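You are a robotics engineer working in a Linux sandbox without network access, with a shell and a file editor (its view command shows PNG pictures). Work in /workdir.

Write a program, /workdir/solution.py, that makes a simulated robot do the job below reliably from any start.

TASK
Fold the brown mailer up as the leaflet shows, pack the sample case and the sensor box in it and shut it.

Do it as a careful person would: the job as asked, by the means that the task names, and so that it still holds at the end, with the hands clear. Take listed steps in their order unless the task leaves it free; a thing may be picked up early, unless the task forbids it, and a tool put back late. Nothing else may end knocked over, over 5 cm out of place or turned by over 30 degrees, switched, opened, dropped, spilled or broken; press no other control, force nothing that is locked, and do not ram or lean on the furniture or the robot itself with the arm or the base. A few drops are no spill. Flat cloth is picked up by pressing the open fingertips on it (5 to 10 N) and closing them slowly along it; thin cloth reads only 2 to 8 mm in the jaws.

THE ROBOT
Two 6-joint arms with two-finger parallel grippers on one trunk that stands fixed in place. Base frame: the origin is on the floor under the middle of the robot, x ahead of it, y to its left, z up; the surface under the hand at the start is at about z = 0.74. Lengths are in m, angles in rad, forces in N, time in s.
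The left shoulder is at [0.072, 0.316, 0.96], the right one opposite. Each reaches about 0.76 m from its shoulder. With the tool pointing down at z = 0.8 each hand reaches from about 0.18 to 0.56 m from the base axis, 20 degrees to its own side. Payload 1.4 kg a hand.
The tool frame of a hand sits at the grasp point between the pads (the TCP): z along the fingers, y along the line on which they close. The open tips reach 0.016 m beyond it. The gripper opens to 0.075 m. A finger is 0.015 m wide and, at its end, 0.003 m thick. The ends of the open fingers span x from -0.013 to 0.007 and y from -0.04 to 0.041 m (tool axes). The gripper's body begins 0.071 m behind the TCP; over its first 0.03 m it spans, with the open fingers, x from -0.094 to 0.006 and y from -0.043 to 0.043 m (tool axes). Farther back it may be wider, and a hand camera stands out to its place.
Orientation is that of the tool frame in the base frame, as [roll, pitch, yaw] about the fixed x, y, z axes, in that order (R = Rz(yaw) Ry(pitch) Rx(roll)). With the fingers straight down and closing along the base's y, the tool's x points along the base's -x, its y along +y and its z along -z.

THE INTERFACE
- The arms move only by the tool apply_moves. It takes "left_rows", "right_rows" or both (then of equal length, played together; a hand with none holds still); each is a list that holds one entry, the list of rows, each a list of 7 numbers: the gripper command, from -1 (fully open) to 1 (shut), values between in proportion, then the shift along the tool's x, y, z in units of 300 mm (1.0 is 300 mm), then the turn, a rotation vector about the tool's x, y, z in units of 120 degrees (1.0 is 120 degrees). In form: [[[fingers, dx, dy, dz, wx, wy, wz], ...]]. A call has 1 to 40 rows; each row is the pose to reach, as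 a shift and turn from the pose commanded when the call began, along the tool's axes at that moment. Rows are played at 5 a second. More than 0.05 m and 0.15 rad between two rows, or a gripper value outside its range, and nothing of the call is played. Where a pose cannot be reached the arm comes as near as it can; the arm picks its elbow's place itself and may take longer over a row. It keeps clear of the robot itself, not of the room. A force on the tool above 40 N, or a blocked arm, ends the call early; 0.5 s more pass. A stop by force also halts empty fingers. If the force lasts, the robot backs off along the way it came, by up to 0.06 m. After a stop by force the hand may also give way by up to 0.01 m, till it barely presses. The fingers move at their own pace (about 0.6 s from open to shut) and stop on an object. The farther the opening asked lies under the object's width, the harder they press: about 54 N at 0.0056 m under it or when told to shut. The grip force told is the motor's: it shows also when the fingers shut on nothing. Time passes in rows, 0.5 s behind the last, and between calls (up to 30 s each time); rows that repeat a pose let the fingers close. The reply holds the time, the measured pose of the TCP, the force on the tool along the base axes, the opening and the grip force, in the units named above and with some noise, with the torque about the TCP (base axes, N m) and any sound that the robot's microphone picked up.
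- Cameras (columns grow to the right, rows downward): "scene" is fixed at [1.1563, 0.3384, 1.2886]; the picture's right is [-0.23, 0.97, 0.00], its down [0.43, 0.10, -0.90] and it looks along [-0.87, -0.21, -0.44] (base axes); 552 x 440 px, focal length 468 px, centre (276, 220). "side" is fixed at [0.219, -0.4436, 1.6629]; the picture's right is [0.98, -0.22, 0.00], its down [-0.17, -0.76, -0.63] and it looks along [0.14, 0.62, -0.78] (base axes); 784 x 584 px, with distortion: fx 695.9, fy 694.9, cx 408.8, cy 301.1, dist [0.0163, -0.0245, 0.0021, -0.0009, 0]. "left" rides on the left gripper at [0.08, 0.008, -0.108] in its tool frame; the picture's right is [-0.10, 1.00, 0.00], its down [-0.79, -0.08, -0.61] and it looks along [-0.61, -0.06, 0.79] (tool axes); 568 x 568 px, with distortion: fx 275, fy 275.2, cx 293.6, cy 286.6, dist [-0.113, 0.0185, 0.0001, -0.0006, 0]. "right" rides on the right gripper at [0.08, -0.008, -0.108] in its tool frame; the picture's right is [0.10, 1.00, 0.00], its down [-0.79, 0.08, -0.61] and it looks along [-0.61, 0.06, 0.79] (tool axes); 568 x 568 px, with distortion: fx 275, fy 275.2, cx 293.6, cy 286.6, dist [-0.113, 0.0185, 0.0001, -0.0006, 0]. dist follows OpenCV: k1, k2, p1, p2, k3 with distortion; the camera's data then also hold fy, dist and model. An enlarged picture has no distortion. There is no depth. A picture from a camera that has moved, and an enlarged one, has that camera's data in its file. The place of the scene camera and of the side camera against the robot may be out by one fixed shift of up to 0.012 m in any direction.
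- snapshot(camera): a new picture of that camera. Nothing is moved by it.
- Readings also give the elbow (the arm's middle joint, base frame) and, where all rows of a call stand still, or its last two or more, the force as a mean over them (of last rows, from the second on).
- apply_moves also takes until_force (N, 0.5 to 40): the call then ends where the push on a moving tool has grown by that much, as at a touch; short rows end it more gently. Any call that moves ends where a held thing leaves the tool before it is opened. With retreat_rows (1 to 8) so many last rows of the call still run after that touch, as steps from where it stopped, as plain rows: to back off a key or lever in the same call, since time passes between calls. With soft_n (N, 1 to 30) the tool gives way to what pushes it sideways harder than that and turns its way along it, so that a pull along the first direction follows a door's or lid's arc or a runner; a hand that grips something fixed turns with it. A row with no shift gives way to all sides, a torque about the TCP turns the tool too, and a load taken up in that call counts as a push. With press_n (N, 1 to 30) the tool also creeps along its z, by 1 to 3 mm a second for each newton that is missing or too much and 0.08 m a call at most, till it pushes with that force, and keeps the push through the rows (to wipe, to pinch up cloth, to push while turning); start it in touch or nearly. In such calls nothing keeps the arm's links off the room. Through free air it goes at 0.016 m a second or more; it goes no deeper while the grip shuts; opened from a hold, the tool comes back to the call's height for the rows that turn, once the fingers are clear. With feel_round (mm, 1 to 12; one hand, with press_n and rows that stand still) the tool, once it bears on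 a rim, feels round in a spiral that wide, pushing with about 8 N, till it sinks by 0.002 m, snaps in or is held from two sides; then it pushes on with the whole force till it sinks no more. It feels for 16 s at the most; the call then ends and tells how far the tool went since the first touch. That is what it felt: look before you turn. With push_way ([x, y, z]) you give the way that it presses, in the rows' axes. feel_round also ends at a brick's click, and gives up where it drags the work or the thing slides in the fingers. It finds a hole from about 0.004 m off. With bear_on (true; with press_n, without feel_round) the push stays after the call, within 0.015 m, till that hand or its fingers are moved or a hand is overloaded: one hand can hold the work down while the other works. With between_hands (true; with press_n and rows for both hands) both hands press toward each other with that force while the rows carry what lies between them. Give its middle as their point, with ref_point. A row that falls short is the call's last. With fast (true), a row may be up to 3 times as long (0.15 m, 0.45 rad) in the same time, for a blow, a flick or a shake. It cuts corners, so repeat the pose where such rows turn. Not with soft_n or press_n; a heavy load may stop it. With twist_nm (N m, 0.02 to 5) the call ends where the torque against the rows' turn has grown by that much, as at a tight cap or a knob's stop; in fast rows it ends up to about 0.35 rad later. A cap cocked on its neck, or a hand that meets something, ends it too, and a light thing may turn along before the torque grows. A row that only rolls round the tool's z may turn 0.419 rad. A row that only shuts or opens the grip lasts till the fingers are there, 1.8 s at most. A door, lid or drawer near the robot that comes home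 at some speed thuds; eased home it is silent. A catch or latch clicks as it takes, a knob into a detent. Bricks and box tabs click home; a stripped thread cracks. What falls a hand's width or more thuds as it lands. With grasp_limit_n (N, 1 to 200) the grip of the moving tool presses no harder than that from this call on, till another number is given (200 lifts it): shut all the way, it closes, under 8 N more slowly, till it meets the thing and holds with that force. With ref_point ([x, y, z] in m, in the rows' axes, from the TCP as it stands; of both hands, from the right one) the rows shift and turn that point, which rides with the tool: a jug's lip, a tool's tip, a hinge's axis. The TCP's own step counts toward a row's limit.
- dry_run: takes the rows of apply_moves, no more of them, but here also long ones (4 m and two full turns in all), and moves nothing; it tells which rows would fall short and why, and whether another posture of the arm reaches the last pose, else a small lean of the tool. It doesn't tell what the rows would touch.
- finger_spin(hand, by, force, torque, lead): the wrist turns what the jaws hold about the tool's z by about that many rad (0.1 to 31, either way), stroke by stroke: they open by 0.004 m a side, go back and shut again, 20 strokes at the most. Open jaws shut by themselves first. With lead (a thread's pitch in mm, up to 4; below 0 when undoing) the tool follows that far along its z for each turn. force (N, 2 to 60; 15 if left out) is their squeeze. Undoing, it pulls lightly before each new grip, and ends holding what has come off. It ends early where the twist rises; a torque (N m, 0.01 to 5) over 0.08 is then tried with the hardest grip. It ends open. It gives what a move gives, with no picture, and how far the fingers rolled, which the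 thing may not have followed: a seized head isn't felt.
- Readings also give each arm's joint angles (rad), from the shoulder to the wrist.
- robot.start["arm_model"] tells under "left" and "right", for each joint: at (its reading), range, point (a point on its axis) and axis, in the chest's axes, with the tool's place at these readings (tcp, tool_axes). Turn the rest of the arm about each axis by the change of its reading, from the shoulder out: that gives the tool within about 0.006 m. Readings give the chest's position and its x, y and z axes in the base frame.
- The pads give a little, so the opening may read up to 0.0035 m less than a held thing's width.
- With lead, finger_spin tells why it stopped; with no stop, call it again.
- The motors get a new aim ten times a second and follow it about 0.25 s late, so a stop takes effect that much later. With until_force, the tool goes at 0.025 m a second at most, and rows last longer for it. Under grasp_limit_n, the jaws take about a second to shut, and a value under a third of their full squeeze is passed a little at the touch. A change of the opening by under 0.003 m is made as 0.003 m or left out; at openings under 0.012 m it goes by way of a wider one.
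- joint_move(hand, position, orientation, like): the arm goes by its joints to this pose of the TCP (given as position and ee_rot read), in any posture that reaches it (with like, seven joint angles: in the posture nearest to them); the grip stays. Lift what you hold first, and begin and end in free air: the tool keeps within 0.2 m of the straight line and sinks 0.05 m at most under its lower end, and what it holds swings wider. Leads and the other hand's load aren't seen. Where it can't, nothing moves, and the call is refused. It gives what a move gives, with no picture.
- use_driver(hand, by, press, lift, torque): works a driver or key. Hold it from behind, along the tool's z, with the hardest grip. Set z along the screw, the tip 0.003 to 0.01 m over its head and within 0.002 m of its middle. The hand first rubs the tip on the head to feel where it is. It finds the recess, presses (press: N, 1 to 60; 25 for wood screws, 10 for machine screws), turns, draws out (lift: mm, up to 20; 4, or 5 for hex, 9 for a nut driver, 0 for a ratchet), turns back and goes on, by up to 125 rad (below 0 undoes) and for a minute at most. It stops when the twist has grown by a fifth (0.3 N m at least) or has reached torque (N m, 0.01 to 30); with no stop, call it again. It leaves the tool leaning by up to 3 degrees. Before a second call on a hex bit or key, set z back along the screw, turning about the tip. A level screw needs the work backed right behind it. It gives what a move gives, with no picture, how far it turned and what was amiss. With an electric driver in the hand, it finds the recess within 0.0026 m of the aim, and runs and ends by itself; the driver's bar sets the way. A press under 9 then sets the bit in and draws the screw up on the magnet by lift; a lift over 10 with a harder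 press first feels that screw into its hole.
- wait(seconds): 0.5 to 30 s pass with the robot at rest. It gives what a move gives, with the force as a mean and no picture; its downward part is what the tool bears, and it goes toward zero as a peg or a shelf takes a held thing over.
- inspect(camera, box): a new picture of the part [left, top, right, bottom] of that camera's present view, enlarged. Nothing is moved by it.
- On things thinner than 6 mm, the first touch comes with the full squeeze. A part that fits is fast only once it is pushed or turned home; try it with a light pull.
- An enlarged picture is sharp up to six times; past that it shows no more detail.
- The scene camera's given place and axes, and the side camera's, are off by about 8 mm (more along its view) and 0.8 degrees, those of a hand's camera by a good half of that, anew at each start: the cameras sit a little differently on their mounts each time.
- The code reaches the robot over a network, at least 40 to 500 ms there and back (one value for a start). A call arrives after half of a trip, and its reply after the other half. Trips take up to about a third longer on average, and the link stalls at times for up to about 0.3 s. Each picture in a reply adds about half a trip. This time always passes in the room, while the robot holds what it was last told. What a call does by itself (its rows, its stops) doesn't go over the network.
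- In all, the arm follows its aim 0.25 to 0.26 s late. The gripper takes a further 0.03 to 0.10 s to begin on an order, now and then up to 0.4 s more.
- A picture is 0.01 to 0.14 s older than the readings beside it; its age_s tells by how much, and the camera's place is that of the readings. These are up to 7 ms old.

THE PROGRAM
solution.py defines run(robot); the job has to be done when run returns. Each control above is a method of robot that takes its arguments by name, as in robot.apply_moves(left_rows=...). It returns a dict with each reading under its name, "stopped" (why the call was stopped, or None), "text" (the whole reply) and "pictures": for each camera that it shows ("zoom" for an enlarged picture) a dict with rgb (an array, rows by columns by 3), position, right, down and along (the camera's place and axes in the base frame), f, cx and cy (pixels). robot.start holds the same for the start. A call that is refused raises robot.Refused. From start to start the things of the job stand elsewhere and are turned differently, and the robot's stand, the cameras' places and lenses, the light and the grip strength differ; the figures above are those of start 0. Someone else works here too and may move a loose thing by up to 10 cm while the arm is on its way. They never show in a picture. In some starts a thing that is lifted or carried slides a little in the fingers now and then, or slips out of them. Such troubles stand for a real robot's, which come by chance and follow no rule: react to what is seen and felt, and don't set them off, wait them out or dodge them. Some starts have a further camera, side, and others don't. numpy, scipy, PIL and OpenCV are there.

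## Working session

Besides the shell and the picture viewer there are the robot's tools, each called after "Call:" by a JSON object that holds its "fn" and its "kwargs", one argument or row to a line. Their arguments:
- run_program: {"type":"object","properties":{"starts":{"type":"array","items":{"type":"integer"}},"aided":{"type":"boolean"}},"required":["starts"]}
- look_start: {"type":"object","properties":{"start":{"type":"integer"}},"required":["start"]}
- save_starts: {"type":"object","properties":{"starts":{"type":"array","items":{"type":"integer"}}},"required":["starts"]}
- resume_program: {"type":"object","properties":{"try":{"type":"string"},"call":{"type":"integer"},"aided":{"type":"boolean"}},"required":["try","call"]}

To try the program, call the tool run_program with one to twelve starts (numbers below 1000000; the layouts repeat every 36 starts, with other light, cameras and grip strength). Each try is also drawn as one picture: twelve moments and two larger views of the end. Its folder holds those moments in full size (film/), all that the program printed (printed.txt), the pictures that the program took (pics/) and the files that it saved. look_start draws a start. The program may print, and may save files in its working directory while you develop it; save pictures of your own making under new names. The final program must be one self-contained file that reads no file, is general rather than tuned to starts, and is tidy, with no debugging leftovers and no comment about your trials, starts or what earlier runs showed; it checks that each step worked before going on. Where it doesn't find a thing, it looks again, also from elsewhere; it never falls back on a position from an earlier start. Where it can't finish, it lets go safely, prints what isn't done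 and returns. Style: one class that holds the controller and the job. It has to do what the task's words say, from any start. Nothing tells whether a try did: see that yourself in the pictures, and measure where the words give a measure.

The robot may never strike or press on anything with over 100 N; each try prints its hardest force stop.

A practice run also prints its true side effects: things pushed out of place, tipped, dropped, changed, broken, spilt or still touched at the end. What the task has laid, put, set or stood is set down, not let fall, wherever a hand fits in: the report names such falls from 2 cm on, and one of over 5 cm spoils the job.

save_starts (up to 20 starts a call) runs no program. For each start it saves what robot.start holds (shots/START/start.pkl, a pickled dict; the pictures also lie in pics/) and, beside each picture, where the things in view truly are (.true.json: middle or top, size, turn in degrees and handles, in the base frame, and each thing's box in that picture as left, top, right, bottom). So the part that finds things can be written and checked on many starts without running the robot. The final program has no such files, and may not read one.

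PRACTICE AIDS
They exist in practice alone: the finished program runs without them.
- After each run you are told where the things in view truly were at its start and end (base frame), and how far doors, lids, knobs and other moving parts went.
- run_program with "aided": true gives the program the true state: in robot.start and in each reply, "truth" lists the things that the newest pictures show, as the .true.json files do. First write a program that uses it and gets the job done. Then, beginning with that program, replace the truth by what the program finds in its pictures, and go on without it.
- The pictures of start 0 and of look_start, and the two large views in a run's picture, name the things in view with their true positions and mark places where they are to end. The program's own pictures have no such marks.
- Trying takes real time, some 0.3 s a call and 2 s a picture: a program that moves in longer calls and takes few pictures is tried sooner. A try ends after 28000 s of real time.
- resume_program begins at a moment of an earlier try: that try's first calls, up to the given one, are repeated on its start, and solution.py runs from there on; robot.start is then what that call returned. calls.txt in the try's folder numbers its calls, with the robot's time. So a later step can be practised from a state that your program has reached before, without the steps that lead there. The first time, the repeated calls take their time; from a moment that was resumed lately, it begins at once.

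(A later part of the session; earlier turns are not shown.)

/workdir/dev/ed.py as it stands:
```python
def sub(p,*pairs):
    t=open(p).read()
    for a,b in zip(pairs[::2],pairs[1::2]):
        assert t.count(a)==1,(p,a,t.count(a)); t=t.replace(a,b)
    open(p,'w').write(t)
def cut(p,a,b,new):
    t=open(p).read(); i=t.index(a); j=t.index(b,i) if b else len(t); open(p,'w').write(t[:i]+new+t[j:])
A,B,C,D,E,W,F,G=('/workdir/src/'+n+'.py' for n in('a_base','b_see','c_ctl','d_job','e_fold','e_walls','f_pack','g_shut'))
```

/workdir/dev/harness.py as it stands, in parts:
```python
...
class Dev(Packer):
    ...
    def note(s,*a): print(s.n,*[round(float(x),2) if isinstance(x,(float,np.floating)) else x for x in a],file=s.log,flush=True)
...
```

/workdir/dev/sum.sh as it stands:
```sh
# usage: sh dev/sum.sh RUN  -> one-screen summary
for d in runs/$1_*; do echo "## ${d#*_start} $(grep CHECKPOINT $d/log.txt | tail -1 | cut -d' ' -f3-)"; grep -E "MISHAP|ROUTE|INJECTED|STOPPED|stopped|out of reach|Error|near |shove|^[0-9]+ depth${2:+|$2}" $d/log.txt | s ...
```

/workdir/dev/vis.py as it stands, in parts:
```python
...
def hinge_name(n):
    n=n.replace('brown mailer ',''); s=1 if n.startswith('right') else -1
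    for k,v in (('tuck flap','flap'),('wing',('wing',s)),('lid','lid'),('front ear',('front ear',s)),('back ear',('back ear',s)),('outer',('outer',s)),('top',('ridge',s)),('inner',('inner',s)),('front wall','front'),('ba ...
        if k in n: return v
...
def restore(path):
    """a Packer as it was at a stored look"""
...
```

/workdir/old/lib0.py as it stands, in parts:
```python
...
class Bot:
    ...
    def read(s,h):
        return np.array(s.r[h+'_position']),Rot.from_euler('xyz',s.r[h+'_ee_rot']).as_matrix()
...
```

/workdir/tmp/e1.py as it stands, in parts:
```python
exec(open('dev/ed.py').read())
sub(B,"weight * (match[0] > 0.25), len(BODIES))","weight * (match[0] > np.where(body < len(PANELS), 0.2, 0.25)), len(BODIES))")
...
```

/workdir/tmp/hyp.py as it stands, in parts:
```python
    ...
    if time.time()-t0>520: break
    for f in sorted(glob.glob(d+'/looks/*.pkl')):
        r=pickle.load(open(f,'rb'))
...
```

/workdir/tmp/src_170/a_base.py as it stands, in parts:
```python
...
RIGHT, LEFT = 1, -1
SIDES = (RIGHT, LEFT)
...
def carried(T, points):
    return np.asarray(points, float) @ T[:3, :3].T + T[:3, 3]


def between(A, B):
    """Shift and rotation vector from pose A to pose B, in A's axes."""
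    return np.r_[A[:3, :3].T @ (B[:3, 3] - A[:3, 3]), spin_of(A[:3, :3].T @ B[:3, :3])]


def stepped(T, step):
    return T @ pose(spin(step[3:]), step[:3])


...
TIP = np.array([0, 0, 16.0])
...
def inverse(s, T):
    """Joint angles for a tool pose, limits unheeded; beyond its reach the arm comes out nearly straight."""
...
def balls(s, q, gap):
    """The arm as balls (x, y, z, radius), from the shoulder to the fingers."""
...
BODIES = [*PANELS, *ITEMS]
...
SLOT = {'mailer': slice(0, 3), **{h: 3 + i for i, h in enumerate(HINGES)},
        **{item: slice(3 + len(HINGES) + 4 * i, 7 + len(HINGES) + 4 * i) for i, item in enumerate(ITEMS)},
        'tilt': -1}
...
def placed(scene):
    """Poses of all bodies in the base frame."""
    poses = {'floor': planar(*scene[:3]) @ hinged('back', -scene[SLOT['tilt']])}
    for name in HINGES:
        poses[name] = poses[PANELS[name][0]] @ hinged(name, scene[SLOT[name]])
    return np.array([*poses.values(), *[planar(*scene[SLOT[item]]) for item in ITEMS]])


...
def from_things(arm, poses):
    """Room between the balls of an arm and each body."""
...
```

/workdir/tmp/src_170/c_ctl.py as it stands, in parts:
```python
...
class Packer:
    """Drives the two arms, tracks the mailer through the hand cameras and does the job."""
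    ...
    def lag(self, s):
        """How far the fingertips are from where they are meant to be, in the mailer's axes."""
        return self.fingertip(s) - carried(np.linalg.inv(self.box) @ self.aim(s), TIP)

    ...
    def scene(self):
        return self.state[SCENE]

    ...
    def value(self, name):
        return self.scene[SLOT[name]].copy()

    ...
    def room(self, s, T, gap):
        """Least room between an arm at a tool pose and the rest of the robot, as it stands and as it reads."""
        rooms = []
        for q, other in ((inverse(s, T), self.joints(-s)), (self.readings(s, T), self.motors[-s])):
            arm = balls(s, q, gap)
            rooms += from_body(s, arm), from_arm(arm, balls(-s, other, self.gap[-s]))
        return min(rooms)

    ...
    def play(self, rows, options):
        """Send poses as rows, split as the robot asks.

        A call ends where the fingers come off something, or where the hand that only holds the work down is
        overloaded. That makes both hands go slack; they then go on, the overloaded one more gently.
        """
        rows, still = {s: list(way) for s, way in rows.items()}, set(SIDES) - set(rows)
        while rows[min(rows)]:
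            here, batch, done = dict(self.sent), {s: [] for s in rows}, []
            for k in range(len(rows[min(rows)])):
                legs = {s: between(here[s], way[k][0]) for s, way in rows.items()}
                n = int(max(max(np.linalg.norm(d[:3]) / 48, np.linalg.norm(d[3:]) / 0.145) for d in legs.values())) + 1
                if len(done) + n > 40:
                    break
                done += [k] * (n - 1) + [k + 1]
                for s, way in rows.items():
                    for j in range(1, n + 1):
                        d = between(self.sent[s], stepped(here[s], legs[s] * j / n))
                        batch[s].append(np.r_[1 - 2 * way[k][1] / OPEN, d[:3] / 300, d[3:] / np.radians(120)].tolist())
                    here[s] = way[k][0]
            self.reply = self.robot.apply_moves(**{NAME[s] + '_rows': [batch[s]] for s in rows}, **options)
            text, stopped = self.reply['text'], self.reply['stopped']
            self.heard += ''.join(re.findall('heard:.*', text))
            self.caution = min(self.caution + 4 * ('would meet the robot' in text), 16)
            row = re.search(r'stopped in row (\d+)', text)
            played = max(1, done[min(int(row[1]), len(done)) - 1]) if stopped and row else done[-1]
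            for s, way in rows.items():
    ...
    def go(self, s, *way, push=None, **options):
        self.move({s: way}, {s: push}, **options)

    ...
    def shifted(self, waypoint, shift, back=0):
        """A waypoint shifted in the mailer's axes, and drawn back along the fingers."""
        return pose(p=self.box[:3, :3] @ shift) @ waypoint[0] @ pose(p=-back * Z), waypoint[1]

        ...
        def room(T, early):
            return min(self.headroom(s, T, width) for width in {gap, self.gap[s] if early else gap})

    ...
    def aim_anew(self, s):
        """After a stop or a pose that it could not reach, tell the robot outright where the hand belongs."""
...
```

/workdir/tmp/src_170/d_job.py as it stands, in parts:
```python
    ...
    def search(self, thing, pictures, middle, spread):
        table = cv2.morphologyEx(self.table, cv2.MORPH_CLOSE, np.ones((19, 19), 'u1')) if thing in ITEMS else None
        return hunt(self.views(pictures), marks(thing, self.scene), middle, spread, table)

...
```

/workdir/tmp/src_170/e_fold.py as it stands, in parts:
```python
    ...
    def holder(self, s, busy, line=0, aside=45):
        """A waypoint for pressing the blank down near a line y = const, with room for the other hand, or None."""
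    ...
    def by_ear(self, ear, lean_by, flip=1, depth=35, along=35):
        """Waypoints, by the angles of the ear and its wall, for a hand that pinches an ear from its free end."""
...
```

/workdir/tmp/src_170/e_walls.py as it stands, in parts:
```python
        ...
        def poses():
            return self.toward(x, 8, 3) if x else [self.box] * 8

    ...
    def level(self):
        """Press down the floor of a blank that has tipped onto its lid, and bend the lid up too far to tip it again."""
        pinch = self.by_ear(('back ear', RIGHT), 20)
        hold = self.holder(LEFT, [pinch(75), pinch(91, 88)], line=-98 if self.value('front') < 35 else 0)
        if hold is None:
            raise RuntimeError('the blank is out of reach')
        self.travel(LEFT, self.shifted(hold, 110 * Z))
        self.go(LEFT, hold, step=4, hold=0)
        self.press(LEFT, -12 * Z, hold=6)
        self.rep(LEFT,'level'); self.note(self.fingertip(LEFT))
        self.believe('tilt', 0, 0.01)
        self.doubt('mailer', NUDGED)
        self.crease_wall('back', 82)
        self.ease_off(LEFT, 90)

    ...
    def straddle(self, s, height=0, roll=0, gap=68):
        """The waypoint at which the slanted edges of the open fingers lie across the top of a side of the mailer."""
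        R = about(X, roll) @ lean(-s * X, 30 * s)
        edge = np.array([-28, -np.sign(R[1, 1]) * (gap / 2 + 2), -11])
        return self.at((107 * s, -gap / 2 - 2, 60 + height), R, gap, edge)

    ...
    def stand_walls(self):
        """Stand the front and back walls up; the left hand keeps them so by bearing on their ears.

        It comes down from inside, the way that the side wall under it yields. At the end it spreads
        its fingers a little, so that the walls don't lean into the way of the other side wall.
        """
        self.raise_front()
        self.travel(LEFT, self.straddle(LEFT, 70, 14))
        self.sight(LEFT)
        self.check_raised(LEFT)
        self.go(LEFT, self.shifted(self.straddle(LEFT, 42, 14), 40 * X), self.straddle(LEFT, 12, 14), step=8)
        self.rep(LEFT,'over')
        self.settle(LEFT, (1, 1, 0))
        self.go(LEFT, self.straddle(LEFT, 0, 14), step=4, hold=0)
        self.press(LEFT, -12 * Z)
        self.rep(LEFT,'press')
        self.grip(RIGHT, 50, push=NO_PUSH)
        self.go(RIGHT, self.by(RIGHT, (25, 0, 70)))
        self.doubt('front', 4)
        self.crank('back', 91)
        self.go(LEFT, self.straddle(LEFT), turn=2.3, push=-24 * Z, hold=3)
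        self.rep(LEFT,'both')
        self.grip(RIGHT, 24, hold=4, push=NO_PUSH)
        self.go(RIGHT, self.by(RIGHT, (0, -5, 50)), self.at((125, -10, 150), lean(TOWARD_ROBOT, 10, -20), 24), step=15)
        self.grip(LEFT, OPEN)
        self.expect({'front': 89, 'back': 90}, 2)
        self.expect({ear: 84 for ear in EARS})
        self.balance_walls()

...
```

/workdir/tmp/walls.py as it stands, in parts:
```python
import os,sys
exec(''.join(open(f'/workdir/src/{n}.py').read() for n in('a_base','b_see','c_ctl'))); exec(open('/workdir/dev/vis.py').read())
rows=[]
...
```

```bash
cd /workdir && cp tmp/final_170.py solution.py && H=14 sh dev/sum.sh 173 "TRAY DONE|TILT"; awk '/== stand_walls/{f=1} f' runs/173_start269/log.txt | grep -v CHECK | sed -E 's/\[ +/[/g; s/  +/ /g' | cut -c1-190 | head -90
```

```text
## 263 tray t 981.1 real 1255 cpu 117
34 depth 752.0
226 INJECTED
226 MISHAP injected [fold_tray, f, stand_walls, _crank]
250 look r 0.87 d[-0.2 -0.3 -0. ] box[372.3 -8.5 -90.9] e[-1.7 -1.5 0.1] front=57!53(0.9) rfe=69(0.8) rbe=65(0.8) ro=45(0.7) rr=7!3(-) ri=7!
250 look l 0.84 d[0.3 -0.6 0.1] box[372.6 -8.2 -91. ] e[-1.4 -1.2 0. ] rfe=66(-) rr=7!3(-) ri=7!10(0.9) lfe=68(1.0) lbe=61!65(1.0) lr=7!4(-)
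250 look l 0.88 d[0.1 0.5 0.2] box[372.3 -8.2 -90.9] e[-1.7 -1.2 0.1] front=50!53(0.9) rr=7!3(-) ri=7!10(0.9) rw=0(1.0) lfe=71!67(-) lbe=62!
264 MISHAP the back wall does not stay up [fold_tray, level, crease_wall]
286 look r 0.82 d[-0.4 0.4 0. ] box[365.6 -8. -94.4] e[-3.4 -1. -0.4] front=53(0.8) rfe=69(0.8) ro=46(0.9) rr=8!3(-) ri=5!10(0.6) lfe=63!66(
286 look l 0.77 d[0.2 -0.2 0.1] box[365.8 -7.9 -94.5] e[-3.2 -0.9 -0.5] back=22(0.4) rr=8!3(-) ri=5!10(0.7) lfe=68(0.9) lbe=61!65(0.9) lo=38
286 look l 0.85 d[0.1 -0. 0.1] box[365.7 -7.8 -94.4] e[-3.3 -0.8 -0.4] front=48!51(0.9) rr=8!3(-) ri=5!10(0.9) lr=8!4(-) TILT23
404 TRAY DONE
## 264 tray t 874.1 real 1135 cpu 59
34 depth 760.0
214 INJECTED
214 MISHAP injected [fold_tray, f, stand_walls, _crank]
238 look r 0.87 d[-0. -0. -0.2] box[372.7 -5.4 -92.2] e[-3.3 -0.4 -0.2] front=54(0.8) rfe=67(0.8) rbe=63(0.8) ro=44(0.8) rr=9!6(-) ri=8!12(0
238 look l 0.82 d[-0.1 -0.8 0.2] box[373.2 -5.4 -92.3] e[-2.8 -0.4 -0.3] rr=9!6(-) ri=8!12(0.9) lfe=65(0.9) lbe=61!64(1.0) TILT19 sampl[488.
238 look l 0.84 d[0.4 -0. 0.5] box[373.2 -5.2 -92.2] e[-2.8 -0.2 -0.2] front=49!53(0.9) rr=9!6(-) ri=8!12(0.9) rw=-0(1.0) lfe=69!63(-) lr=8!
356 TRAY DONE
## 266 tray t 790.7 real 1007 cpu 61
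34 depth 752.0
225 INJECTED
225 MISHAP injected [fold_tray, f, stand_walls, _crank]
249 look r 0.90 d[0. 0.1 -0.1] box[380.1 -0.5 -98.2] e[-3.9 -0.5 -0.2] front=54(1.0) rfe=69(0.9) ro=45(0.9) rr=8(-) ri=7!11(0.9) lfe=58(0.8)
249 look l 0.88 d[-0.8 -0.9 -0. ] box[380.6 -1.1 -98.3] e[-3.4 -1.1 -0.3] ri=7!11(1.0) lfe=62(0.9) TILT20
249 look l 0.92 d[0.4 0.3 0.1] box[380.6 -1. -98.3] e[-3.4 -1. -0.3] front=50(1.0) rfe=70!67(0.8) ri=7!11(0.9) TILT20
369 TRAY DONE
## 268 tray t 828.9 real 1075 cpu 56
41 depth 664.0
231 INJECTED
231 MISHAP injected [fold_tray, f, stand_walls, _crank]
361 TRAY DONE
## 269 mishap520 t 1174.4 real 1467 cpu 176
34 depth 752.0
197 > stopped in row 15 (right hand): the arm was blocked; the commanded pose is now the measured one
197 STOPPED True True [1.3 10.6 3.7] [3.5 3.5 -0.4]
209 > left hand out of reach, approached as far as the arm can: row 6 (row 6: the arm would meet the other arm; short by 0.004 m and 0.0 rad
214 > left hand out of reach, approached as far as the arm can: row 1 (row 1: the arm would meet the other arm; short by 0.026 m and 0.087 r
215 > right hand out of reach, approached as far as the arm can: row 1 (row 1: the arm would meet the other arm; short by 0.012 m and 0.052 
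216 INJECTED
216 MISHAP injected [fold_tray, f, stand_walls, _crank]
242 look r 0.84 d[0.2 -0.1 -0.1] box[390. -20.2 -88.1] e[-2. -0.2 0.9] front=47(1.0) rfe=68(0.5) ro=44(0.7) rr=8(-) lfe=69(0.9) lbe=62(0.9) 
242 look l 0.86 d[0.1 -1.4 0. ] box[390.8 -20.1 -88.3] e[-1.2 -0.1 0.7] lbe=61!64(1.0) li=6!9(0.8) TILT18
242 look l 0.90 d[-0.1 0.5 0.2] box[390.7 -20.1 -88.3] e[-1.3 -0.1 0.7] li=6!9(0.9) TILT18
256 MISHAP the back wall does not stay up [fold_tray, level, crease_wall]
278 look r 0.79 d[-0.1 -0. -0.1] box[384.5 -19. -91.2] e[-3.5 -1. 0.8] back=21(0.2) rbe=64(0.6) rr=10!6(-) ri=6!10(0.8) li=6!9(0.9) TILT22
278 look l 0.88 d[0.7 -4.4 0. ] box[387.4 -18.2 -91.8] e[-0.6 -0.2 0.2] ro=45(0.5) rr=10!6(-) ri=6!10(1.0) lbe=61!64(1.0) lr=7!4(-) li=5!9(0
186 == stand_walls
192 look r 0.79 d[0.2 -0.2 -0. ] box[411.1 1.2 -88.8] e[1.1 1.2 0.2] rbe=63(0.8) ro=53(0.6)
195 swept r err [3.4 -12. -4.2] gap 75.0 front:29
196 swept r err [2.3 -3.5 0.1] gap 75.0 box[414. 1. -88.] front:57
197 > stopped in row 15 (right hand): the arm was blocked; the commanded pose is now the measured one
197 STOP of 15 r last [56.6 14. 140.6 -19.3 108.4 -38.9] read [56.6 15.2 140.6 -14.5 105.4 -42.1] off [-13.4 -21.4 -3.4]
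197 STOPPED True True [1.3 10.6 3.7] [3.5 3.5 -0.4]
198 pinch r err [2.4 12.4 5.6] gap 2.5 box[419. 0. -85.] front:62 ro:47 lo:47
199 up r err [-3.1 10.1 4.1] gap 2.5 front:90 rfe:86 ro:46 lfe:86 lo:47
203 hauled r err [0.6 16. 6. ] gap 2.5 box[401. -11. -90.] front:92 rfe:88 ro:46 lfe:88 lo:47
205 hauled r err [0.7 -2.6 4.1] gap 2.5 box[385. -13. -91.] front:92 rfe:88 ro:46 lfe:88 lo:47
206 ANEW left [-2.1 -5.8 -10.4]
208 look l 0.87 d[-12. -5.1 0.3] box[387.1 -12. -90.6] e[2.1 1. 0.4] front=91(0.9) rfe=84!88(-) ro=53!46(-) lfe=88(-) lbe=65(-) lo=55!47(-)
208 TIGHT ['left'] {'arms': -8, 'limit': 9}
209 > left hand out of reach, approached as far as the arm can: row 6 (row 6: the arm would meet the other arm; short by 0.004 m and 0.0 rad)
209 over l err [24.6 -6. 34.9] gap 67.8 rfe:88 ro:46 lo:47
214 > left hand out of reach, approached as far as the arm can: row 1 (row 1: the arm would meet the other arm; short by 0.026 m and 0.087 rad)
214 press l err [24.5 0.4 49.6] gap 67.8 rfe:88 ro:46 lo:47
215 > right hand out of reach, approached as far as the arm can: row 1 (row 1: the arm would meet the other arm; short by 0.012 m and 0.052 rad)
216 INJECTED
216 MISHAP injected ['f', 'fold_tray', 'f', 'stand_walls', '_crank']
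221 ANEW right [10.4 -8.8 -11.6]
223 ANEW left [24.9 18. 59.8]
242 look r 0.84 d[0.2 -0.1 -0.1] box[390. -20.2 -88.1] e[-2. -0.2 0.9] front=47(1.0) rfe=68(0.5) ro=44(0.7) rr=8(-) lfe=69(0.9) lbe=62(0.9) lo=45(0.9) lr=6(-) li=7(0.9) TILT18
242 look l 0.86 d[0.1 -1.4 0. ] box[390.8 -20.1 -88.3] e[-1.2 -0.1 0.7] lbe=61!64(1.0) li=6!9(0.8) TILT18
242 look l 0.90 d[-0.1 0.5 0.2] box[390.7 -20.1 -88.3] e[-1.3 -0.1 0.7] li=6!9(0.9) TILT18
242 == fold_tray
245 level l err [1.1 -4.8 -3.5] gap 0.0 box[388. -20. -89.] lbe:64 li:9
245 [-43.9 -4.8 1.9]
247 look r 0.77 d[1.4 2.5 0. ] box[387.6 -19.2 -88. ] e[-0.4 0.8 1. ] li=6!9(-)
249 pinch r err [-0.9 -0.9 -0.5] gap 2.0 rbe:75 lbe:64 li:9
250 top r err [-1.4 4.2 1. ] gap 2.2 box[383. -19. -91.] back:67 rfe:85 rbe:88 lbe:66
256 look r 0.86 d[1.3 19.3 -0.1] box[383.9 -18.7 -91.4] e[1.9 0.3 0.6] rbe=61!66(0.9) ro=42!46(0.6) rr=11(0.7) li=6!9(0.9)
256 MISHAP the back wall does not stay up ['f', 'fold_tray', 'level', 'crease_wall']
278 look r 0.79 d[-0.1 -0. -0.1] box[384.5 -19. -91.2] e[-3.5 -1. 0.8] back=21(0.2) rbe=64(0.6) rr=10!6(-) ri=6!10(0.8) li=6!9(0.9) TILT22
278 look l 0.88 d[0.7 -4.4 0. ] box[387.4 -18.2 -91.8] e[-0.6 -0.2 0.2] ro=45(0.5) rr=10!6(-) ri=6!10(1.0) lbe=61!64(1.0) lr=7!4(-) li=5!9(0.8) TILT22
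278 look l 0.90 d[0.3 0.9 0.1] box[386.9 -17.9 -91.7] e[-1.1 0.1 0.3] rr=10!6(-) ri=6!10(0.9) lr=7!4(-) li=5!9(1.0) TILT22
278 == fold_tray
281 level l err [2. -2.9 -2.7] gap 0.0 ri:10 lbe:64 lr:4 li:9
281 [-43. -2.9 2.7]
283 look r 0.62 d[0.9 2.9 0.1] box[383. -17.7 -91.2] e[1. 0.3 0.8] rr=10!6(-) ri=6!10(1.0) lbe=61!64(-) lr=7!4(-) li=5!9(-)
285 pinch r err [-0.7 -2.9 -1.9] gap 2.0 rbe:74 rr:6 ri:10 lbe:64 lr:4 li:9
286 top r err [-1.3 3.6 0.9] gap 2.2 box[379. -17. -95.] back:68 rfe:91 rbe:88 rr:6 ri:10 lbe:66 lr:4
292 look r 0.88 d[1. 19. -0.1] box[380.2 -16.3 -94.7] e[2.2 1.7 0.3] ro=42!46(0.7) rr=14(1.0) ri=4!10(1.0) lbe=61!65(-) lr=7!4(-) li=5!9(0.7)
292 MISHAP the back wall does not stay up ['f', 'fold_tray', 'level', 'crease_wall']
314 look r 0.78 d[-0.2 1.4 0.1] box[379. -17.2 -94.8] e[1. -0.2 0.2] flap=-3(1.0) rfe=65(0.9) ro=47(0.5) rr=10!6(-) ri=-1!10(1.0) rw=-3!0(1.0) lbe=59!64(0.9) li=3!9(0.9)
314 look l 0.82 d[0.1 -0.9 0.3] box[379.6 -17.2 -94.9] e[1.6 -0.2 0.1] rr=9!6(-) ri=-1!10(1.0) rw=1(1.0) lfe=65(0.9) li=3!9(1.0)
314 look l 0.85 d[0. -0. 0.2] box[379.6 -17.2 -94.9] e[1.6 -0.2 0.1] front=44!48(0.9) rfe=67(0.7) rr=9!6(-) ri=-1!10(0.9) lbe=62(0.9) li=3!9(1.0)
314 == fold_tray
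317 look r 0.68 d[1.4 1.6 0. ] box[377.8 -16. -94.6] e[-0.2 1. 0.4] front=44!48(0.6) rbe=66(0.8) rr=10!6(-) ri=2!10(1.0) li=3!9(-)
319 pinch r err [0.7 -1.6 -1. ] gap 2.0 box[377. -18. -95.] front:48 flap:-0 rbe:75 rr:6 ri:10 li:9
320 top r err [2.3 -7.8 -1.6] gap 2.2 box[393. -10. -86.] front:36 back:85 flap:-0 rbe:94 rr:6 ri:10 lbe:81 li:9
326 look r 0.86 d[-4.4 -3.4 -0.1] box[407.4 -3.8 -89.1] e[0.4 2.2 -0.1] front=41(0.9) back=35(0.9) ro=43(0.8) rr=11!6(0.9) ri=5!10(0.9) lbe=62!65(0.9) li=3!9(0.9)
326 == stand_walls
332 look r 0.76 d[-2.7 -1.6 0.1] box[408.5 -5.7 -88.8] e[1.5 0.3 0.2] ro=45(0.5) rr=9!6(-) ri=6!10(0.6) lfe=69!66(1.0) lbe=61!65(-) lo=47!43(-) li=3!9(-)
335 swept r err [-6.9 11.7 11.1] gap 75.0 box[407. -6. -89.] front:60 rr:6 ri:10 lfe:66 lbe:65 lo:43 lr:4 li:9
336 swept r err [-4.8 5.7 4.8] gap 75.0 front:76 rfe:73 rr:6 ri:10 lbe:65 lo:43 lr:4 li:9
337 pinch r err [-1. 10.1 8. ] gap 2.8 box[417. -6. -86.] front:63 rr:6 ri:10 lo:42 lr:4 li:8
338 up r err [-7.3 10.7 7.8] gap 2.5 front:90 rfe:86 rr:6 ri:10 lfe:86 lo:42 lr:4 li:8
342 hauled r err [-0.2 17.1 10.5] gap 2.5 box[402. -13. -90.] front:92 rfe:88 rr:6 ri:10 lfe:88 lo:42 lr:4 li:8
345 hauled r err [-1. -4.4 9.2] gap 2.8 box[383. -13. -91.] front:92 rfe:88 rr:6 ri:10 lfe:88 lo:42 lr:4 li:8
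347 look l 0.79 d[-13. -0.8 0.3] box[383.6 -12.9 -90.4] e[0.6 0.1 0.6] front=92(0.9) back=32(0.6) rfe=84!88(-) rr=9!6(-) ri=6!10(-) lfe=88(-) li=3!8(-)
347 TIGHT ['left'] {'arms': -11, 'limit': 9}
348 > left hand out of reach, approached as far as the arm can: row 7 (row 7: the arm would meet the other arm; short by 0.009 m and 0.017 rad)
348 over l err [26.5 -3.2 35.6] gap 67.8 rfe:88 rr:6 ri:10 lo:42 lr:4 li:8
352 > left hand out of reach, approached as far as the arm can: row 3 (row 3: the arm would meet the other arm; short by 0.004 m and 0.0 rad)
353 > left hand out of reach, approached as far as the arm can: row 1 (row 1: the arm would meet the other arm; short by 0.027 m and 0.087 rad)
353 press l err [26.9 0.8 51.2] gap 67.8 rfe:88 rr:6 ri:10 lo:42 lr:4 li:8
354 > right hand out of reach, approached as far as the arm can: row 1 (row 1: the arm would meet the other arm; short by 0.011 m and 0.052 rad)
356 ANEW right [31. -25.1 -37.7]
358 look r 0.43 d[0. 0. 0.] box[383.6 -12.9 -90.4] e[-3.4 9.1 -3.4] front=92!49(-) rfe=84!67(-) ro=45!34(-) rr=9!5(-) lfe=88!66(-) li=3!8(-)
358 MISHAP the mailer is not where it was ['f', 'fold_tray', 'f', 'stand_walls', '_crank', 'crank', 'face', 'sight']
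361 > left hand out of reach, approached as far as the arm can: row 3 (row 3: joint 6 at its end (1 is at the shoulder); short by 0.01 m and 0.035 rad)
364 ANEW left [26.7 24. 63.9]
383 look r 0.85 d[-0.8 0.2 -0. ] box[387.9 -25.1 -86.9] e[-8.1 -0.1 0.1] front=48(1.0) rfe=68(0.9) rbe=63(0.7) ro=38(0.8) rr=9!5(-) lfe=67(1.0) lo=43(0.9) li=4!8(0.8) TILT30
383 look l 0.89 d[0.2 -2.2 0. ] box[388.9 -24.8 -87.2] e[-7.1 0.2 -0.2] rr=9!5(-) lbe=61!64(1.0) lr=8!4(-) li=4!8(0.9) TILT31
383 look l 0.89 d[-0.1 -0.1 -0. ] box[389. -24.8 -87.2] e[-7. 0.2 -0.2] rr=9!5(-) lr=9!4(-) li=4!8(0.9) TILT31
383 == fold_tray
386 level l err [1.5 -2.8 -2. ] gap 0.0 box[385. -25. -87.] lbe:64 lr:4 li:8
386 [-43.5 -2.8 2.2]
388 look r 0.72 d[2.2 3.2 0.1] box[384.9 -23.3 -86.8] e[-0.1 1.7 0.2] lr=9!4(-) li=4!8(-)
390 pinch r err [0.2 -1.2 -1.6] gap 2.0 rbe:74 rr:5 lbe:64 lr:4 li:8
391 top r err [0.3 2.9 0.6] gap 2.2 box[381. -24. -90.] back:69 rbe:87 rr:5 lbe:66 lr:4
397 look r 0.75 d[2.1 16. -0. ] box[382.5 -22.4 -89.9] e[1.5 1.6 0.1] back=24(0.2) rfe=64(0.9) ri=6!9(0.7) lr=8!4(-) li=4!8(0.8)
402 look r 0.68 d[-0.9 1.1 0.1] box[381.1 -23.5 -89.7] e[0.1 0.5 0.3] rbe=66(0.8) rr=8!5(-) ri=6!9(1.0) lbe=64(0.6) li=4!8(-)
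404 pinch r err [-0.1 -1. -1.3] gap 2.0 flap:0 rbe:75 rr:5 ri:9 li:8
405 top r err [3.8 -3.8 -3.7] gap 2.2 box[391. -17. -83.] front:16 back:88 flap:0 rfe:61 rbe:99 rr:5 ri:9 lbe:84 li:8
411 look r 0.78 d[-6.1 -4.4 -0. ] box[407.1 -5.2 -88.8] e[0.1 1.8 0.2] front=34(0.8) back=37(1.0) rfe=59(0.8) rbe=61!66(0.9) rr=9!5(0.1) ri=6!9(0.7) lr=8!4(-) li=4!8(0.9)
411 == stand_walls
417 look r 0.72 d[-1.3 -1.8 -0. ] box[408.8 -6.4 -88.8] e[1.8 0.6 0.2] rbe=66(1.0) lr=8!4(-) li=4!8(-)
```

```bash
cd /workdir && python3 - <<'Q'
import glob,re,collections
rows=[]
for f in glob.glob('runs/1[3-7][0-9]_start*/log.txt'):
    L=open(f).read().split('\n'); stage=''
    for i,l in enumerate(L):
        m=re.match(r'\d+ == (\w+)',l)
        if m: stage=m[1]
        if 'hand out of reach' in l:
            nxt=next((x for x in L[i+1:i+6] if ' err ' in x or 'ANEW' in x or 'MISHAP' in x),'')
            rows.append((f.split('/')[1],stage,re.sub(r' +',' ',l).replace('hand out of reach, approached as far as the arm can:','')[:125],re.sub(r' +',' ',nxt)[:50]))
print(len(rows),len(glob.glob('runs/1[3-7][0-9]_start*/log.txt')),len({r[0] for r in rows}))
seen=set()
for r in sorted(rows):
    if (r[0][4:],r[1]) in seen: continue
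    seen.add((r[0][4:],r[1])); print(*r)
print('TIGHT in stand_walls')
c=[]
for f in glob.glob('runs/1[4-7][0-9]_start*/log.txt'):
    L=open(f).read().split('\n')
    for i,l in enumerate(L):
        if re.match(r'\d+ over l',l):
            t=[x for x in L[i-3:i] if 'TIGHT' in x]; m=t and re.search(r"'arms': (-?\d+)",t[-1])
            c.append(int(m[1]) if m else 10)
print(sorted(c))
Q
for n in 263 264 266; do grep -A8 " level l" runs/173_start$n/log.txt | grep -E "level|top r|MISHAP" | sed -E 's/\[ +/[/g; s/  +/ /g' | cut -c1-130; done; sed -n 1,16p src/d_job.py; sed -n 290,315p src/d_job.py; grep -n "def from_arm" -A14 src/a_base.py
```

```text
32 97 10
131_start125 latch 497 > right  row 2 (row 2: the arm would meet the robot's body; short by 0.005 m and 0.017 rad) 498 34 r err [ -2.2 -13.8 -11.4] gap 9.3 rfe:90 ro
131_start125 stand_walls 461 > left  row 3 (row 3: the arm would meet the other arm; short by 0.019 m and 0.035 rad) 462 over l err [-21.4 -5.9 -1.6] gap 67.9 rfe:88 r
131_start125 tuck 641 > right  row 9 (row 9: the arm would meet the other arm; short by 0.007 m and 0.0 rad) 641 ANEW right [ 7.6 -0.4 -4.4]
134_start142 crease 72 > right  row 7 (row 7: the arm would meet the robot's body; short by 0.008 m and 0.017 rad) 72 set r err [ 9.7 2.3 15.7] gap 75.0 rbe:18
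134_start142 stand_walls 274 > left  row 3 (row 3: the arm would meet the other arm; short by 0.004 m and 0.017 rad) 275 over l err [-3. -4.1 -2.5] gap 68.0 rfe:88 ro:
134_start178 crease 109 > right  row 6 (row 6: the arm would meet the robot's body; short by 0.003 m and 0.0 rad) 109 set r err [13.1 2.3 11.6] gap 75.0 rr:-0 ri:-0
142_start180 lower_lid 452 > right  row 2 (row 2: the arm would meet the robot's body; short by 0.009 m and 0.0 rad) 455 ANEW right [ -0.7 24.5 -12.3]
142_start207 fold_wings 524 > left  row 3 (row 3: the arm would meet the robot's body; short by 0.006 m and 0.0 rad) 527 ANEW left [-2.3 4.3 -2.4]
142_start207 lower_lid 608 > left  row 3 (row 3: the arm would meet the robot's body; short by 0.009 m and 0.0 rad) 610 ANEW left [-2.8 5. -8.2]
143_start207 let_go 524 > left  row 3 (row 3: the arm would meet the robot's body; short by 0.006 m and 0.0 rad) 527 ANEW left [-2.1 5.3 -2.5]
160_start157 latch 254 > right  row 3 (row 3: the arm would meet the robot's body; short by 0.017 m and 0.07 rad) 254 ridge r err [-2.4 -5.2 -0.3] gap 51.6 rfe:90 r
165_start125 fold_tray 424 > right  row 6 (row 6: the arm would meet the robot's body; short by 0.011 m and 0.035 rad) 425 seat r err [-17.8 -22.4 24.3] gap 62.6 box[ 42
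173_start269 stand_walls 209 > left  row 6 (row 6: the arm would meet the other arm; short by 0.004 m and 0.0 rad) 209 over l err [24.6 -6. 34.9] gap 67.8 rfe:88 ro:
TIGHT in stand_walls
[-14, -11, -8, -8, -7, 3, 4, 5, 5, 5, 7, 7, 8, 9, 9, 10, 10, 10, 10, 10, 10, 10, 10, 10, 10, 10, 10, 10, 10, 10, 10, 10, 10, 10, 10, 10, 10, 10, 10, 10, 10, 10, 10, 10, 10, 10, 10, 10, 10, 10, 10, 10]
253 level l err [-0.2 -1.9 -2.6] gap 0.0 box[369. -7. -91.] front:53 ri:10 lfe:67 lbe:65 lr:4 li:11
258 top r err [2.9 7.4 4.2] gap 2.2 box[363. -6. -95.] back:67 rfe:92 rbe:88 rr:3 ri:10 lfe:66 lbe:65 lr:4
264 MISHAP the back wall does not stay up ['f', 'fold_tray', 'level', 'crease_wall']
289 level l err [-0.9 -3.1 -1.6] gap 0.0 front:51 ri:10 lbe:65 lr:4 li:11
294 top r err [3.7 7. 1.8] gap 2.2 box[358. -5. -98.] front:51 back:70 rbe:88 rr:3 ri:10 lbe:65 lr:4
308 top r err [0.4 -2.8 0.1] gap 2.2 box[374. -5. -86.] front:52 back:88 rfe:65 rbe:95 rr:3 ri:10 li:11
386 level l err [0.1 -6.2 -2.5] gap 50.9 lo:90 lr:66 li:25
241 level l err [-0.9 -1.4 -2.5] gap 0.0 box[371. -5. -92.] front:53 ri:12 lfe:63 lbe:64 lr:5
246 top r err [2.7 7.2 5.3] gap 1.9 box[369. -4. -94.] back:69 rfe:99 rbe:89 rr:6 ri:12 lfe:63 lbe:65 lr:5
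260 top r err [-0.6 -2.3 -0.2] gap 1.9 box[386. 1. -89.] back:89 rbe:91 lbe:85
338 level l err [-1.1 -3.6 -3.5] gap 50.8 lo:90 lr:73 li:20
252 level l err [2.1 -4.1 -3.5] gap 0.0 box[379. 0. -98.] rfe:67 ri:11 lbe:64 li:10
257 top r err [2.5 5.2 1.9] gap 1.9 box[375. 1. -102.] back:72 rfe:78 rbe:88 ri:11 lbe:56 lo:28
271 top r err [-0.2 -4.5 -0.1] gap 1.9 box[379. 1. -90.] back:87 rfe:67 rbe:91 ri:11 li:10
350 level l err [-0. -5.8 -4.2] gap 51.1 lfe:90 lo:90 lr:72 li:21
    # ------------------------------------------------------------ finding things

    def attempt(self, what, act, tries=4):
        """Do a step, and after a mishap let go, find the mailer again and repeat it."""
        for tried in range(tries):
            try:
                if tried:
                    self.let_go()
                    self.find_mailer()
                return act()
            except RuntimeError as mishap:
                self.mishap(mishap)
                if tried == tries - 1:
                    raise
                print(f'Trying again to {what}: {mishap}.')

                self.lift(30)
                self.park()

    @property
    def flat_x(self):
        """How far from the robot the flat blank is worked on: its lid must stay short of what stands behind."""
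        return max(np.clip(self.depth - 332, 325, 390), self.depth - 440)

    @property
    def standoff(self):
        """How much farther off the mailer must lie because the right hand reads nearer to the robot than it is."""
        T = pose(lean(-Y, -25, -15), (280, -80, 35))
        true, read = (from_body(RIGHT, balls(RIGHT, posture(RIGHT, T), OPEN)) for posture in (inverse, self.readings))
        return np.clip(true - read + self.caution - 12, 0, 30)

    @property
    def wall_x(self):
        """How far from the robot the front wall is raised."""
        return max(390 + self.standoff, self.flat_x)

    @property
    def tray_x(self):
        """How far from the robot the side walls are rolled: the floor must lie wholly on the table."""
        return max(365 + self.standoff, self.depth - 464)

    @property
212:def from_arm(A, B):
213-    """Room between two arms; the links must keep farther off than the hands."""
214-    room = apart(A, B)
215-    room[:LINK_BALLS] -= 30
216-    room[LINK_BALLS:, :LINK_BALLS] -= 30
217-    return room.min()
218-
219-
220-# ---------------------------------------------------------------- the mailer and its contents
221-
222-def blank():
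223-    """The panels as (parent, point on the hinge, direction away from it, outline), lying flat."""
224-    def whole(half):
225-        return half + [(-x, y) for x, y in half[::-1] if x]
226-
```

```bash
cd /workdir && python3 - <<'Q'
exec(open('dev/ed.py').read())
sub(C,'''        overloaded. That makes both hands go slack; they then go on, the overloaded one more gently.
''','''        overloaded. That makes both hands go slack; they then go on, the overloaded one more gently.
        It also ends at a row that falls short; the rest is then sent anew.
''',
'''            here, batch, done = dict(self.sent), {s: [] for s in rows}, []
''','''            here, poses, batch, done = dict(self.sent), {s: [] for s in rows}, {s: [] for s in rows}, []
''',
'''                        d = between(self.sent[s], stepped(here[s], legs[s] * j / n))
''','''                        poses[s].append(stepped(here[s], legs[s] * j / n))
                        d = between(self.sent[s], poses[s][-1])
''',
'''            row = re.search(r'stopped in row (\\d+)', text)
            played = max(1, done[min(int(row[1]), len(done)) - 1]) if stopped and row else done[-1]
            for s, way in rows.items():
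                self.sent[s], self.gap[s] = here[s], way[played - 1][1]
''','''            last = min([len(done), *map(int, re.findall(r'(?:stopped in|as far as the arm can:) row (\\d+)', text))]) - 1
            played = max(1, done[last])
            for s, way in rows.items():
                self.sent[s], self.gap[s] = poses[s][-1 if stopped else last], way[played - 1][1]
''')
sub(W,'''        hold = self.holder(LEFT, [pinch(75), pinch(91, 88)], line=-98 if self.value('front') < 35 else 0)
''','''        busy = [pinch(75), pinch(91, 88)]
        hold = self.holder(LEFT, busy, line=-98) or self.holder(LEFT, busy)
''',
'''        self.go(LEFT, self.shifted(self.straddle(LEFT, 42, 14), 40 * X), self.straddle(LEFT, 12, 14), step=8)
        self.rep(LEFT,'over')
''','''        vias = [self.shifted(self.straddle(LEFT, 42, 14), inside * X) for inside in (40, 35, 30, 25, 20)]
        via = next((via for via in vias if self.room(LEFT, *via) > 2), vias[-1])
        self.note('ROOMS',[round(self.room(LEFT,*v)) for v in vias])
        self.go(LEFT, via, self.straddle(LEFT, 12, 14), step=8)
        self.rep(LEFT,'over')
        if np.linalg.norm(self.lag(LEFT)) > 12 and LEFT in self.adrift:
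            self.aim_anew(LEFT)
''',
'''        self.rep(LEFT,'press')
''','''        self.rep(LEFT,'press')
        if np.linalg.norm(self.lag(LEFT)) > 20:
            raise RuntimeError('the left hand has not come down on the mailer')
''')
Q
grep -h " press l err" runs/1[3-7]*/log.txt | sed -E 's/.*err \[ *//; s/\].*//' | python3 -c "
import sys,numpy as np
a=np.array([[float(x) for x in l.split()] for l in sys.stdin]); print(len(a),np.sort(np.linalg.norm(a,axis=1)).round()[-15:])"
grep -n "def restore" -A14 dev/vis.py
cat > tmp/via.py <<'Q'
import glob,re
exec(''.join(open(f).read() for f in sorted(glob.glob('/workdir/src/[a-y]_*.py')))); exec(open('/workdir/dev/vis.py').read())
out=[]
for f in glob.glob('runs/1[5-7][0-9]_start*/log.txt'):
    L=open(f).read().split('\n')
    for i,l in enumerate(L):
        if re.match(r'\d+ over l',l):
            t=[x for x in L[i-3:i] if 'TIGHT' in x]; m=t and re.search(r"'arms': (-?\d+)",t[-1])
            lk=[x for x in L[i-6:i] if ' look l' in x]
            if not lk: continue
            try: b,h,p=restore(f.replace('log.txt','looks/%04d.pkl'%int(lk[-1].split()[0])))
            except Exception as e: print(e); continue
            b.state=b.d.get('after',b.state); b.trim={s:np.zeros(3) for s in SIDES}
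            out.append((int(m[1]) if m else 10,f.split('/')[1],[round(b.room(LEFT,*b.shifted(b.straddle(LEFT,42,14),k*X))) for k in (40,35,30,25,20)],round(b.room(LEFT,*b.straddle(LEFT,0,14)))))
for o in sorted(out): print(*o)
Q
python3 tmp/via.py | head -40
cat > tmp/lv.py <<'Q'
import glob,re
exec(''.join(open(f).read() for f in sorted(glob.glob('/workdir/src/[a-y]_*.py')))); exec(open('/workdir/dev/vis.py').read())
Packer.note=lambda *a:0; Packer.tell=False
for f in glob.glob('runs/173_start*/log.txt'):
    L=open(f).read().split('\n')
    for i,l in enumerate(L):
        if re.match(r'\d+ level l err.*gap 0',l):
            lk=[x for x in L[i-6:i] if ' look l' in x]
            fs=sorted(g for g in glob.glob(f.replace('log.txt','looks/*.pkl')) if int(g[-8:-4])<=int(lk[-1].split()[0]))
            best=None
            for g in fs[-8:]:
                b,h,p=restore(g)
                if 'after' in b.d: best=b
            b=best; b.state=b.d['after']; b.trim={s:np.zeros(3) for s in SIDES}; b.caution=4
            pinch=b.by_ear(('back ear',RIGHT),20); busy=[pinch(75),pinch(91,88)]
            for line in (-98,0):
                hold=b.holder(LEFT,busy,line=line)
                if hold is None: print(f[5:17],line,None); continue
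                T=np.linalg.inv(b.box)@hold[0]; sc=b.scene.copy(); sc[SLOT['tilt']]=0; res=[]
                for a in (65,70,75,82):
                    sc[SLOT['back']]=a; res.append(round(from_things(balls(LEFT,inverse(LEFT,hold[0]),0),placed(sc))[[BODIES.index(n) for n in ('back','lid','flap')]].min()))
                print(f[5:17],line,'front %.0f tilt %.0f'%(b.value('front'),b.value('tilt')),carried(T,TIP).round(),T[:3,2].round(2),T[:3,0].round(2),res)
Q
python3 tmp/lv.py
```

```text
90 [ 8.  8.  8.  8.  9.  9.  9.  9.  9. 12. 13. 51. 54. 55. 58.]
32:def restore(path):
33-    """a Packer as it was at a stored look"""
34-    d=upgraded(pickle.load(open(path,'rb'))); b=Packer.__new__(Packer)
35-    for k in('state','cov','sent','push','grey','motors','gap','heading','mount'): setattr(b,k,d[k])
36-    b.trim={s:np.zeros(3) for s in SIDES}; b.reply=d['reply']; h=d['h']; rgb=cv2.imdecode(d['jpg'],1)
37-    class R:
38-        def snapshot(camera): return {'pictures':{camera:dict(d['pic'],rgb=rgb)}}
39-    b.robot=R; b.d=d; return b,h,b.shoot(h)
-14 173_start269 [-34, -29, -24, -19, -14] 18
-11 173_start269 [-32, -27, -22, -17, -12] 19
-8 173_start269 [-32, -28, -23, -19, -14] 15
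-8 173_start269 [-31, -27, -22, -17, -12] 17
-7 160_start125 [-29, -25, -20, -15, -10] 18
4 150_start219 [-3, 1, 5, 9, 13] 35
5 150_start248 [-2, 2, 6, 10, 15] 32
7 150_start226 [1, 5, 8, 12, 16] 37
7 150_start250 [-8, -4, 1, 5, 10] 32
8 173_start263 [0, 2, 5, 8, 12] 27
10 150_start1068 [12, 15, 19, 22, 25] 38
10 150_start217 [13, 16, 20, 24, 28] 44
10 150_start220 [11, 14, 17, 21, 24] 37
10 150_start224 [7, 11, 15, 19, 23] 40
10 150_start239 [14, 17, 21, 25, 29] 44
10 150_start240 [11, 14, 16, 19, 23] 37
10 150_start241 [4, 7, 10, 13, 17] 29
10 150_start243 [7, 10, 14, 18, 22] 37
10 160_start1068 [16, 18, 21, 24, 27] 41
10 160_start157 [13, 17, 20, 24, 28] 39
10 160_start184 [11, 14, 17, 21, 24] 35
10 160_start204 [13, 16, 18, 21, 25] 39
10 160_start218 [5, 8, 12, 16, 20] 36
10 160_start240 [14, 17, 19, 22, 26] 40
10 160_start254 [8, 11, 15, 18, 22] 39
10 173_start263 [3, 6, 9, 12, 15] 32
10 173_start264 [8, 12, 16, 21, 25] 42
10 173_start264 [12, 15, 19, 22, 26] 42
10 173_start266 [10, 13, 17, 21, 25] 38
10 173_start266 [12, 15, 19, 22, 26] 42
10 173_start268 [15, 18, 22, 26, 29] 43
10 173_start268 [16, 19, 22, 26, 30] 47
173_start264 -98 front 54 tilt 19 [  0. -45.   5.] [ 0.34  0.01 -0.94] [ 0.04 -1.    0.  ] [42, 36, 20, -3]
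173_start264 0 front 54 tilt 19 [-45.  -0.   5.] [ 0.34  0.01 -0.94] [ 0.04 -1.    0.  ] [1, -14, -31, -34]
173_start269 -98 front 48 tilt 18 [ -0. -45.   5.] [ 0.34 -0.01 -0.94] [-0.03 -1.    0.  ] [40, 33, 18, -6]
173_start269 0 front 48 tilt 18 [-45.   0.   5.] [ 0.34 -0.01 -0.94] [-0.03 -1.    0.  ] [-1, -17, -34, -33]
173_start269 -98 front 47 tilt 22 [  0. -45.   5.] [ 0.34  0.01 -0.94] [ 0.03 -1.    0.  ] [42, 33, 16, -7]
173_start269 0 front 47 tilt 22 [-45.   0.   5.] [ 0.34  0.01 -0.94] [ 0.03 -1.    0.  ] [-1, -18, -34, -34]
173_start269 -98 front 48 tilt 31 [  0. -45.   5.] [ 0.34 -0.02 -0.94] [-0.05 -1.    0.  ] [39, 33, 17, -6]
173_start269 0 front 48 tilt 31 [-45.  -0.   4.] [ 0.17 -0.01 -0.98] [-0.05 -1.    0.  ] [0, -14, -31, -34]
173_start266 -98 front 53 tilt 20 [  0. -45.   5.] [ 0.34  0.05 -0.94] [ 0.14 -0.99  0.  ] [46, 36, 20, -3]
173_start266 0 front 53 tilt 20 [-45.  -0.   5.] [ 0.34  0.05 -0.94] [ 0.14 -0.99  0.  ] [4, -12, -29, -30]
173_start263 -98 front 56 tilt 18 [ -0. -45.   5.] [ 0.34  0.01 -0.94] [ 0.02 -1.    0.  ] [41, 34, 18, -5]
173_start263 0 front 56 tilt 18 [-45.   0.   5.] [ 0.34  0.01 -0.94] [ 0.02 -1.    0.  ] [0, -16, -33, -34]
173_start263 -98 front 52 tilt 22 [ -0. -45.   6.] [ 0.35 -0.22 -0.91] [-0.01 -0.97  0.23] [-5, -20, -34, -33]
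173_start263 0 front 52 tilt 22 [-45.   0.   4.] [ 0.17  0.01 -0.98] [ 0.08 -1.    0.  ] [2, -14, -31, -34]
```

```bash
cd /workdir && python3 - <<'Q'
exec(open('dev/ed.py').read())
sub(W,"self.room(LEFT, *via) > 2)","self.room(LEFT, *via) > -10)")
Q
sed -n '/def play/,/def go(/p' src/c_ctl.py; sh dev/mk.sh "" "tray()"
```

```text
    def play(self, rows, options):
        """Send poses as rows, split as the robot asks.

        A call ends where the fingers come off something, or where the hand that only holds the work down is
        overloaded. That makes both hands go slack; they then go on, the overloaded one more gently.
        It also ends at a row that falls short; the rest is then sent anew.
        """
        rows, still = {s: list(way) for s, way in rows.items()}, set(SIDES) - set(rows)
        while rows[min(rows)]:
            here, poses, batch, done = dict(self.sent), {s: [] for s in rows}, {s: [] for s in rows}, []
            for k in range(len(rows[min(rows)])):
                legs = {s: between(here[s], way[k][0]) for s, way in rows.items()}
                n = int(max(max(np.linalg.norm(d[:3]) / 48, np.linalg.norm(d[3:]) / 0.145) for d in legs.values())) + 1
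                if len(done) + n > 40:
                    break
                done += [k] * (n - 1) + [k + 1]
                for s, way in rows.items():
                    for j in range(1, n + 1):
                        poses[s].append(stepped(here[s], legs[s] * j / n))
                        d = between(self.sent[s], poses[s][-1])
                        batch[s].append(np.r_[1 - 2 * way[k][1] / OPEN, d[:3] / 300, d[3:] / np.radians(120)].tolist())
                    here[s] = way[k][0]
            self.reply = self.robot.apply_moves(**{NAME[s] + '_rows': [batch[s]] for s in rows}, **options)
            text, stopped = self.reply['text'], self.reply['stopped']
            self.heard += ''.join(re.findall('heard:.*', text))
            self.caution = min(self.caution + 4 * ('would meet the robot' in text), 16)
            last = min([len(done), *map(int, re.findall(r'(?:stopped in|as far as the arm can:) row (\d+)', text))]) - 1
            played = max(1, done[last])
            for s, way in rows.items():
                self.sent[s], self.gap[s] = poses[s][-1 if stopped else last], way[played - 1][1]
                del way[:min(played, len(way) - 1) if stopped else played]
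                if f'{NAME[s]} hand out of reach' in text:
                    self.adrift.add(s)
            options = {}
            if not stopped and any(map(self.slack, SIDES)):
                stopped = 'it gave way'
            if stopped:
                wanted, self.sent, self.adrift = self.sent, {s: self.read_pose(s) for s in SIDES}, set(SIDES)
                overloaded = [s for s in still if f'({NAME[s]} hand)' in stopped and np.linalg.norm(self.push[s]) > 16]
                if not overloaded and 'left the tool' not in text:
                    raise RuntimeError('a hand met something: ' + stopped)
                for s in overloaded:
                    self.note('EASED',NAME[s])
                    self.push[s], rows[s] = 0.8 * self.push[s], []
                    wanted[s] = stepped(self.sent[s], 0.8 * between(self.sent[s], wanted[s]))
                rows = {s: rows.get(s) or [(wanted[s], self.gap[s])] * len(rows[-s]) for s in SIDES}

    def go(self, s, *way, push=None, **options):
```

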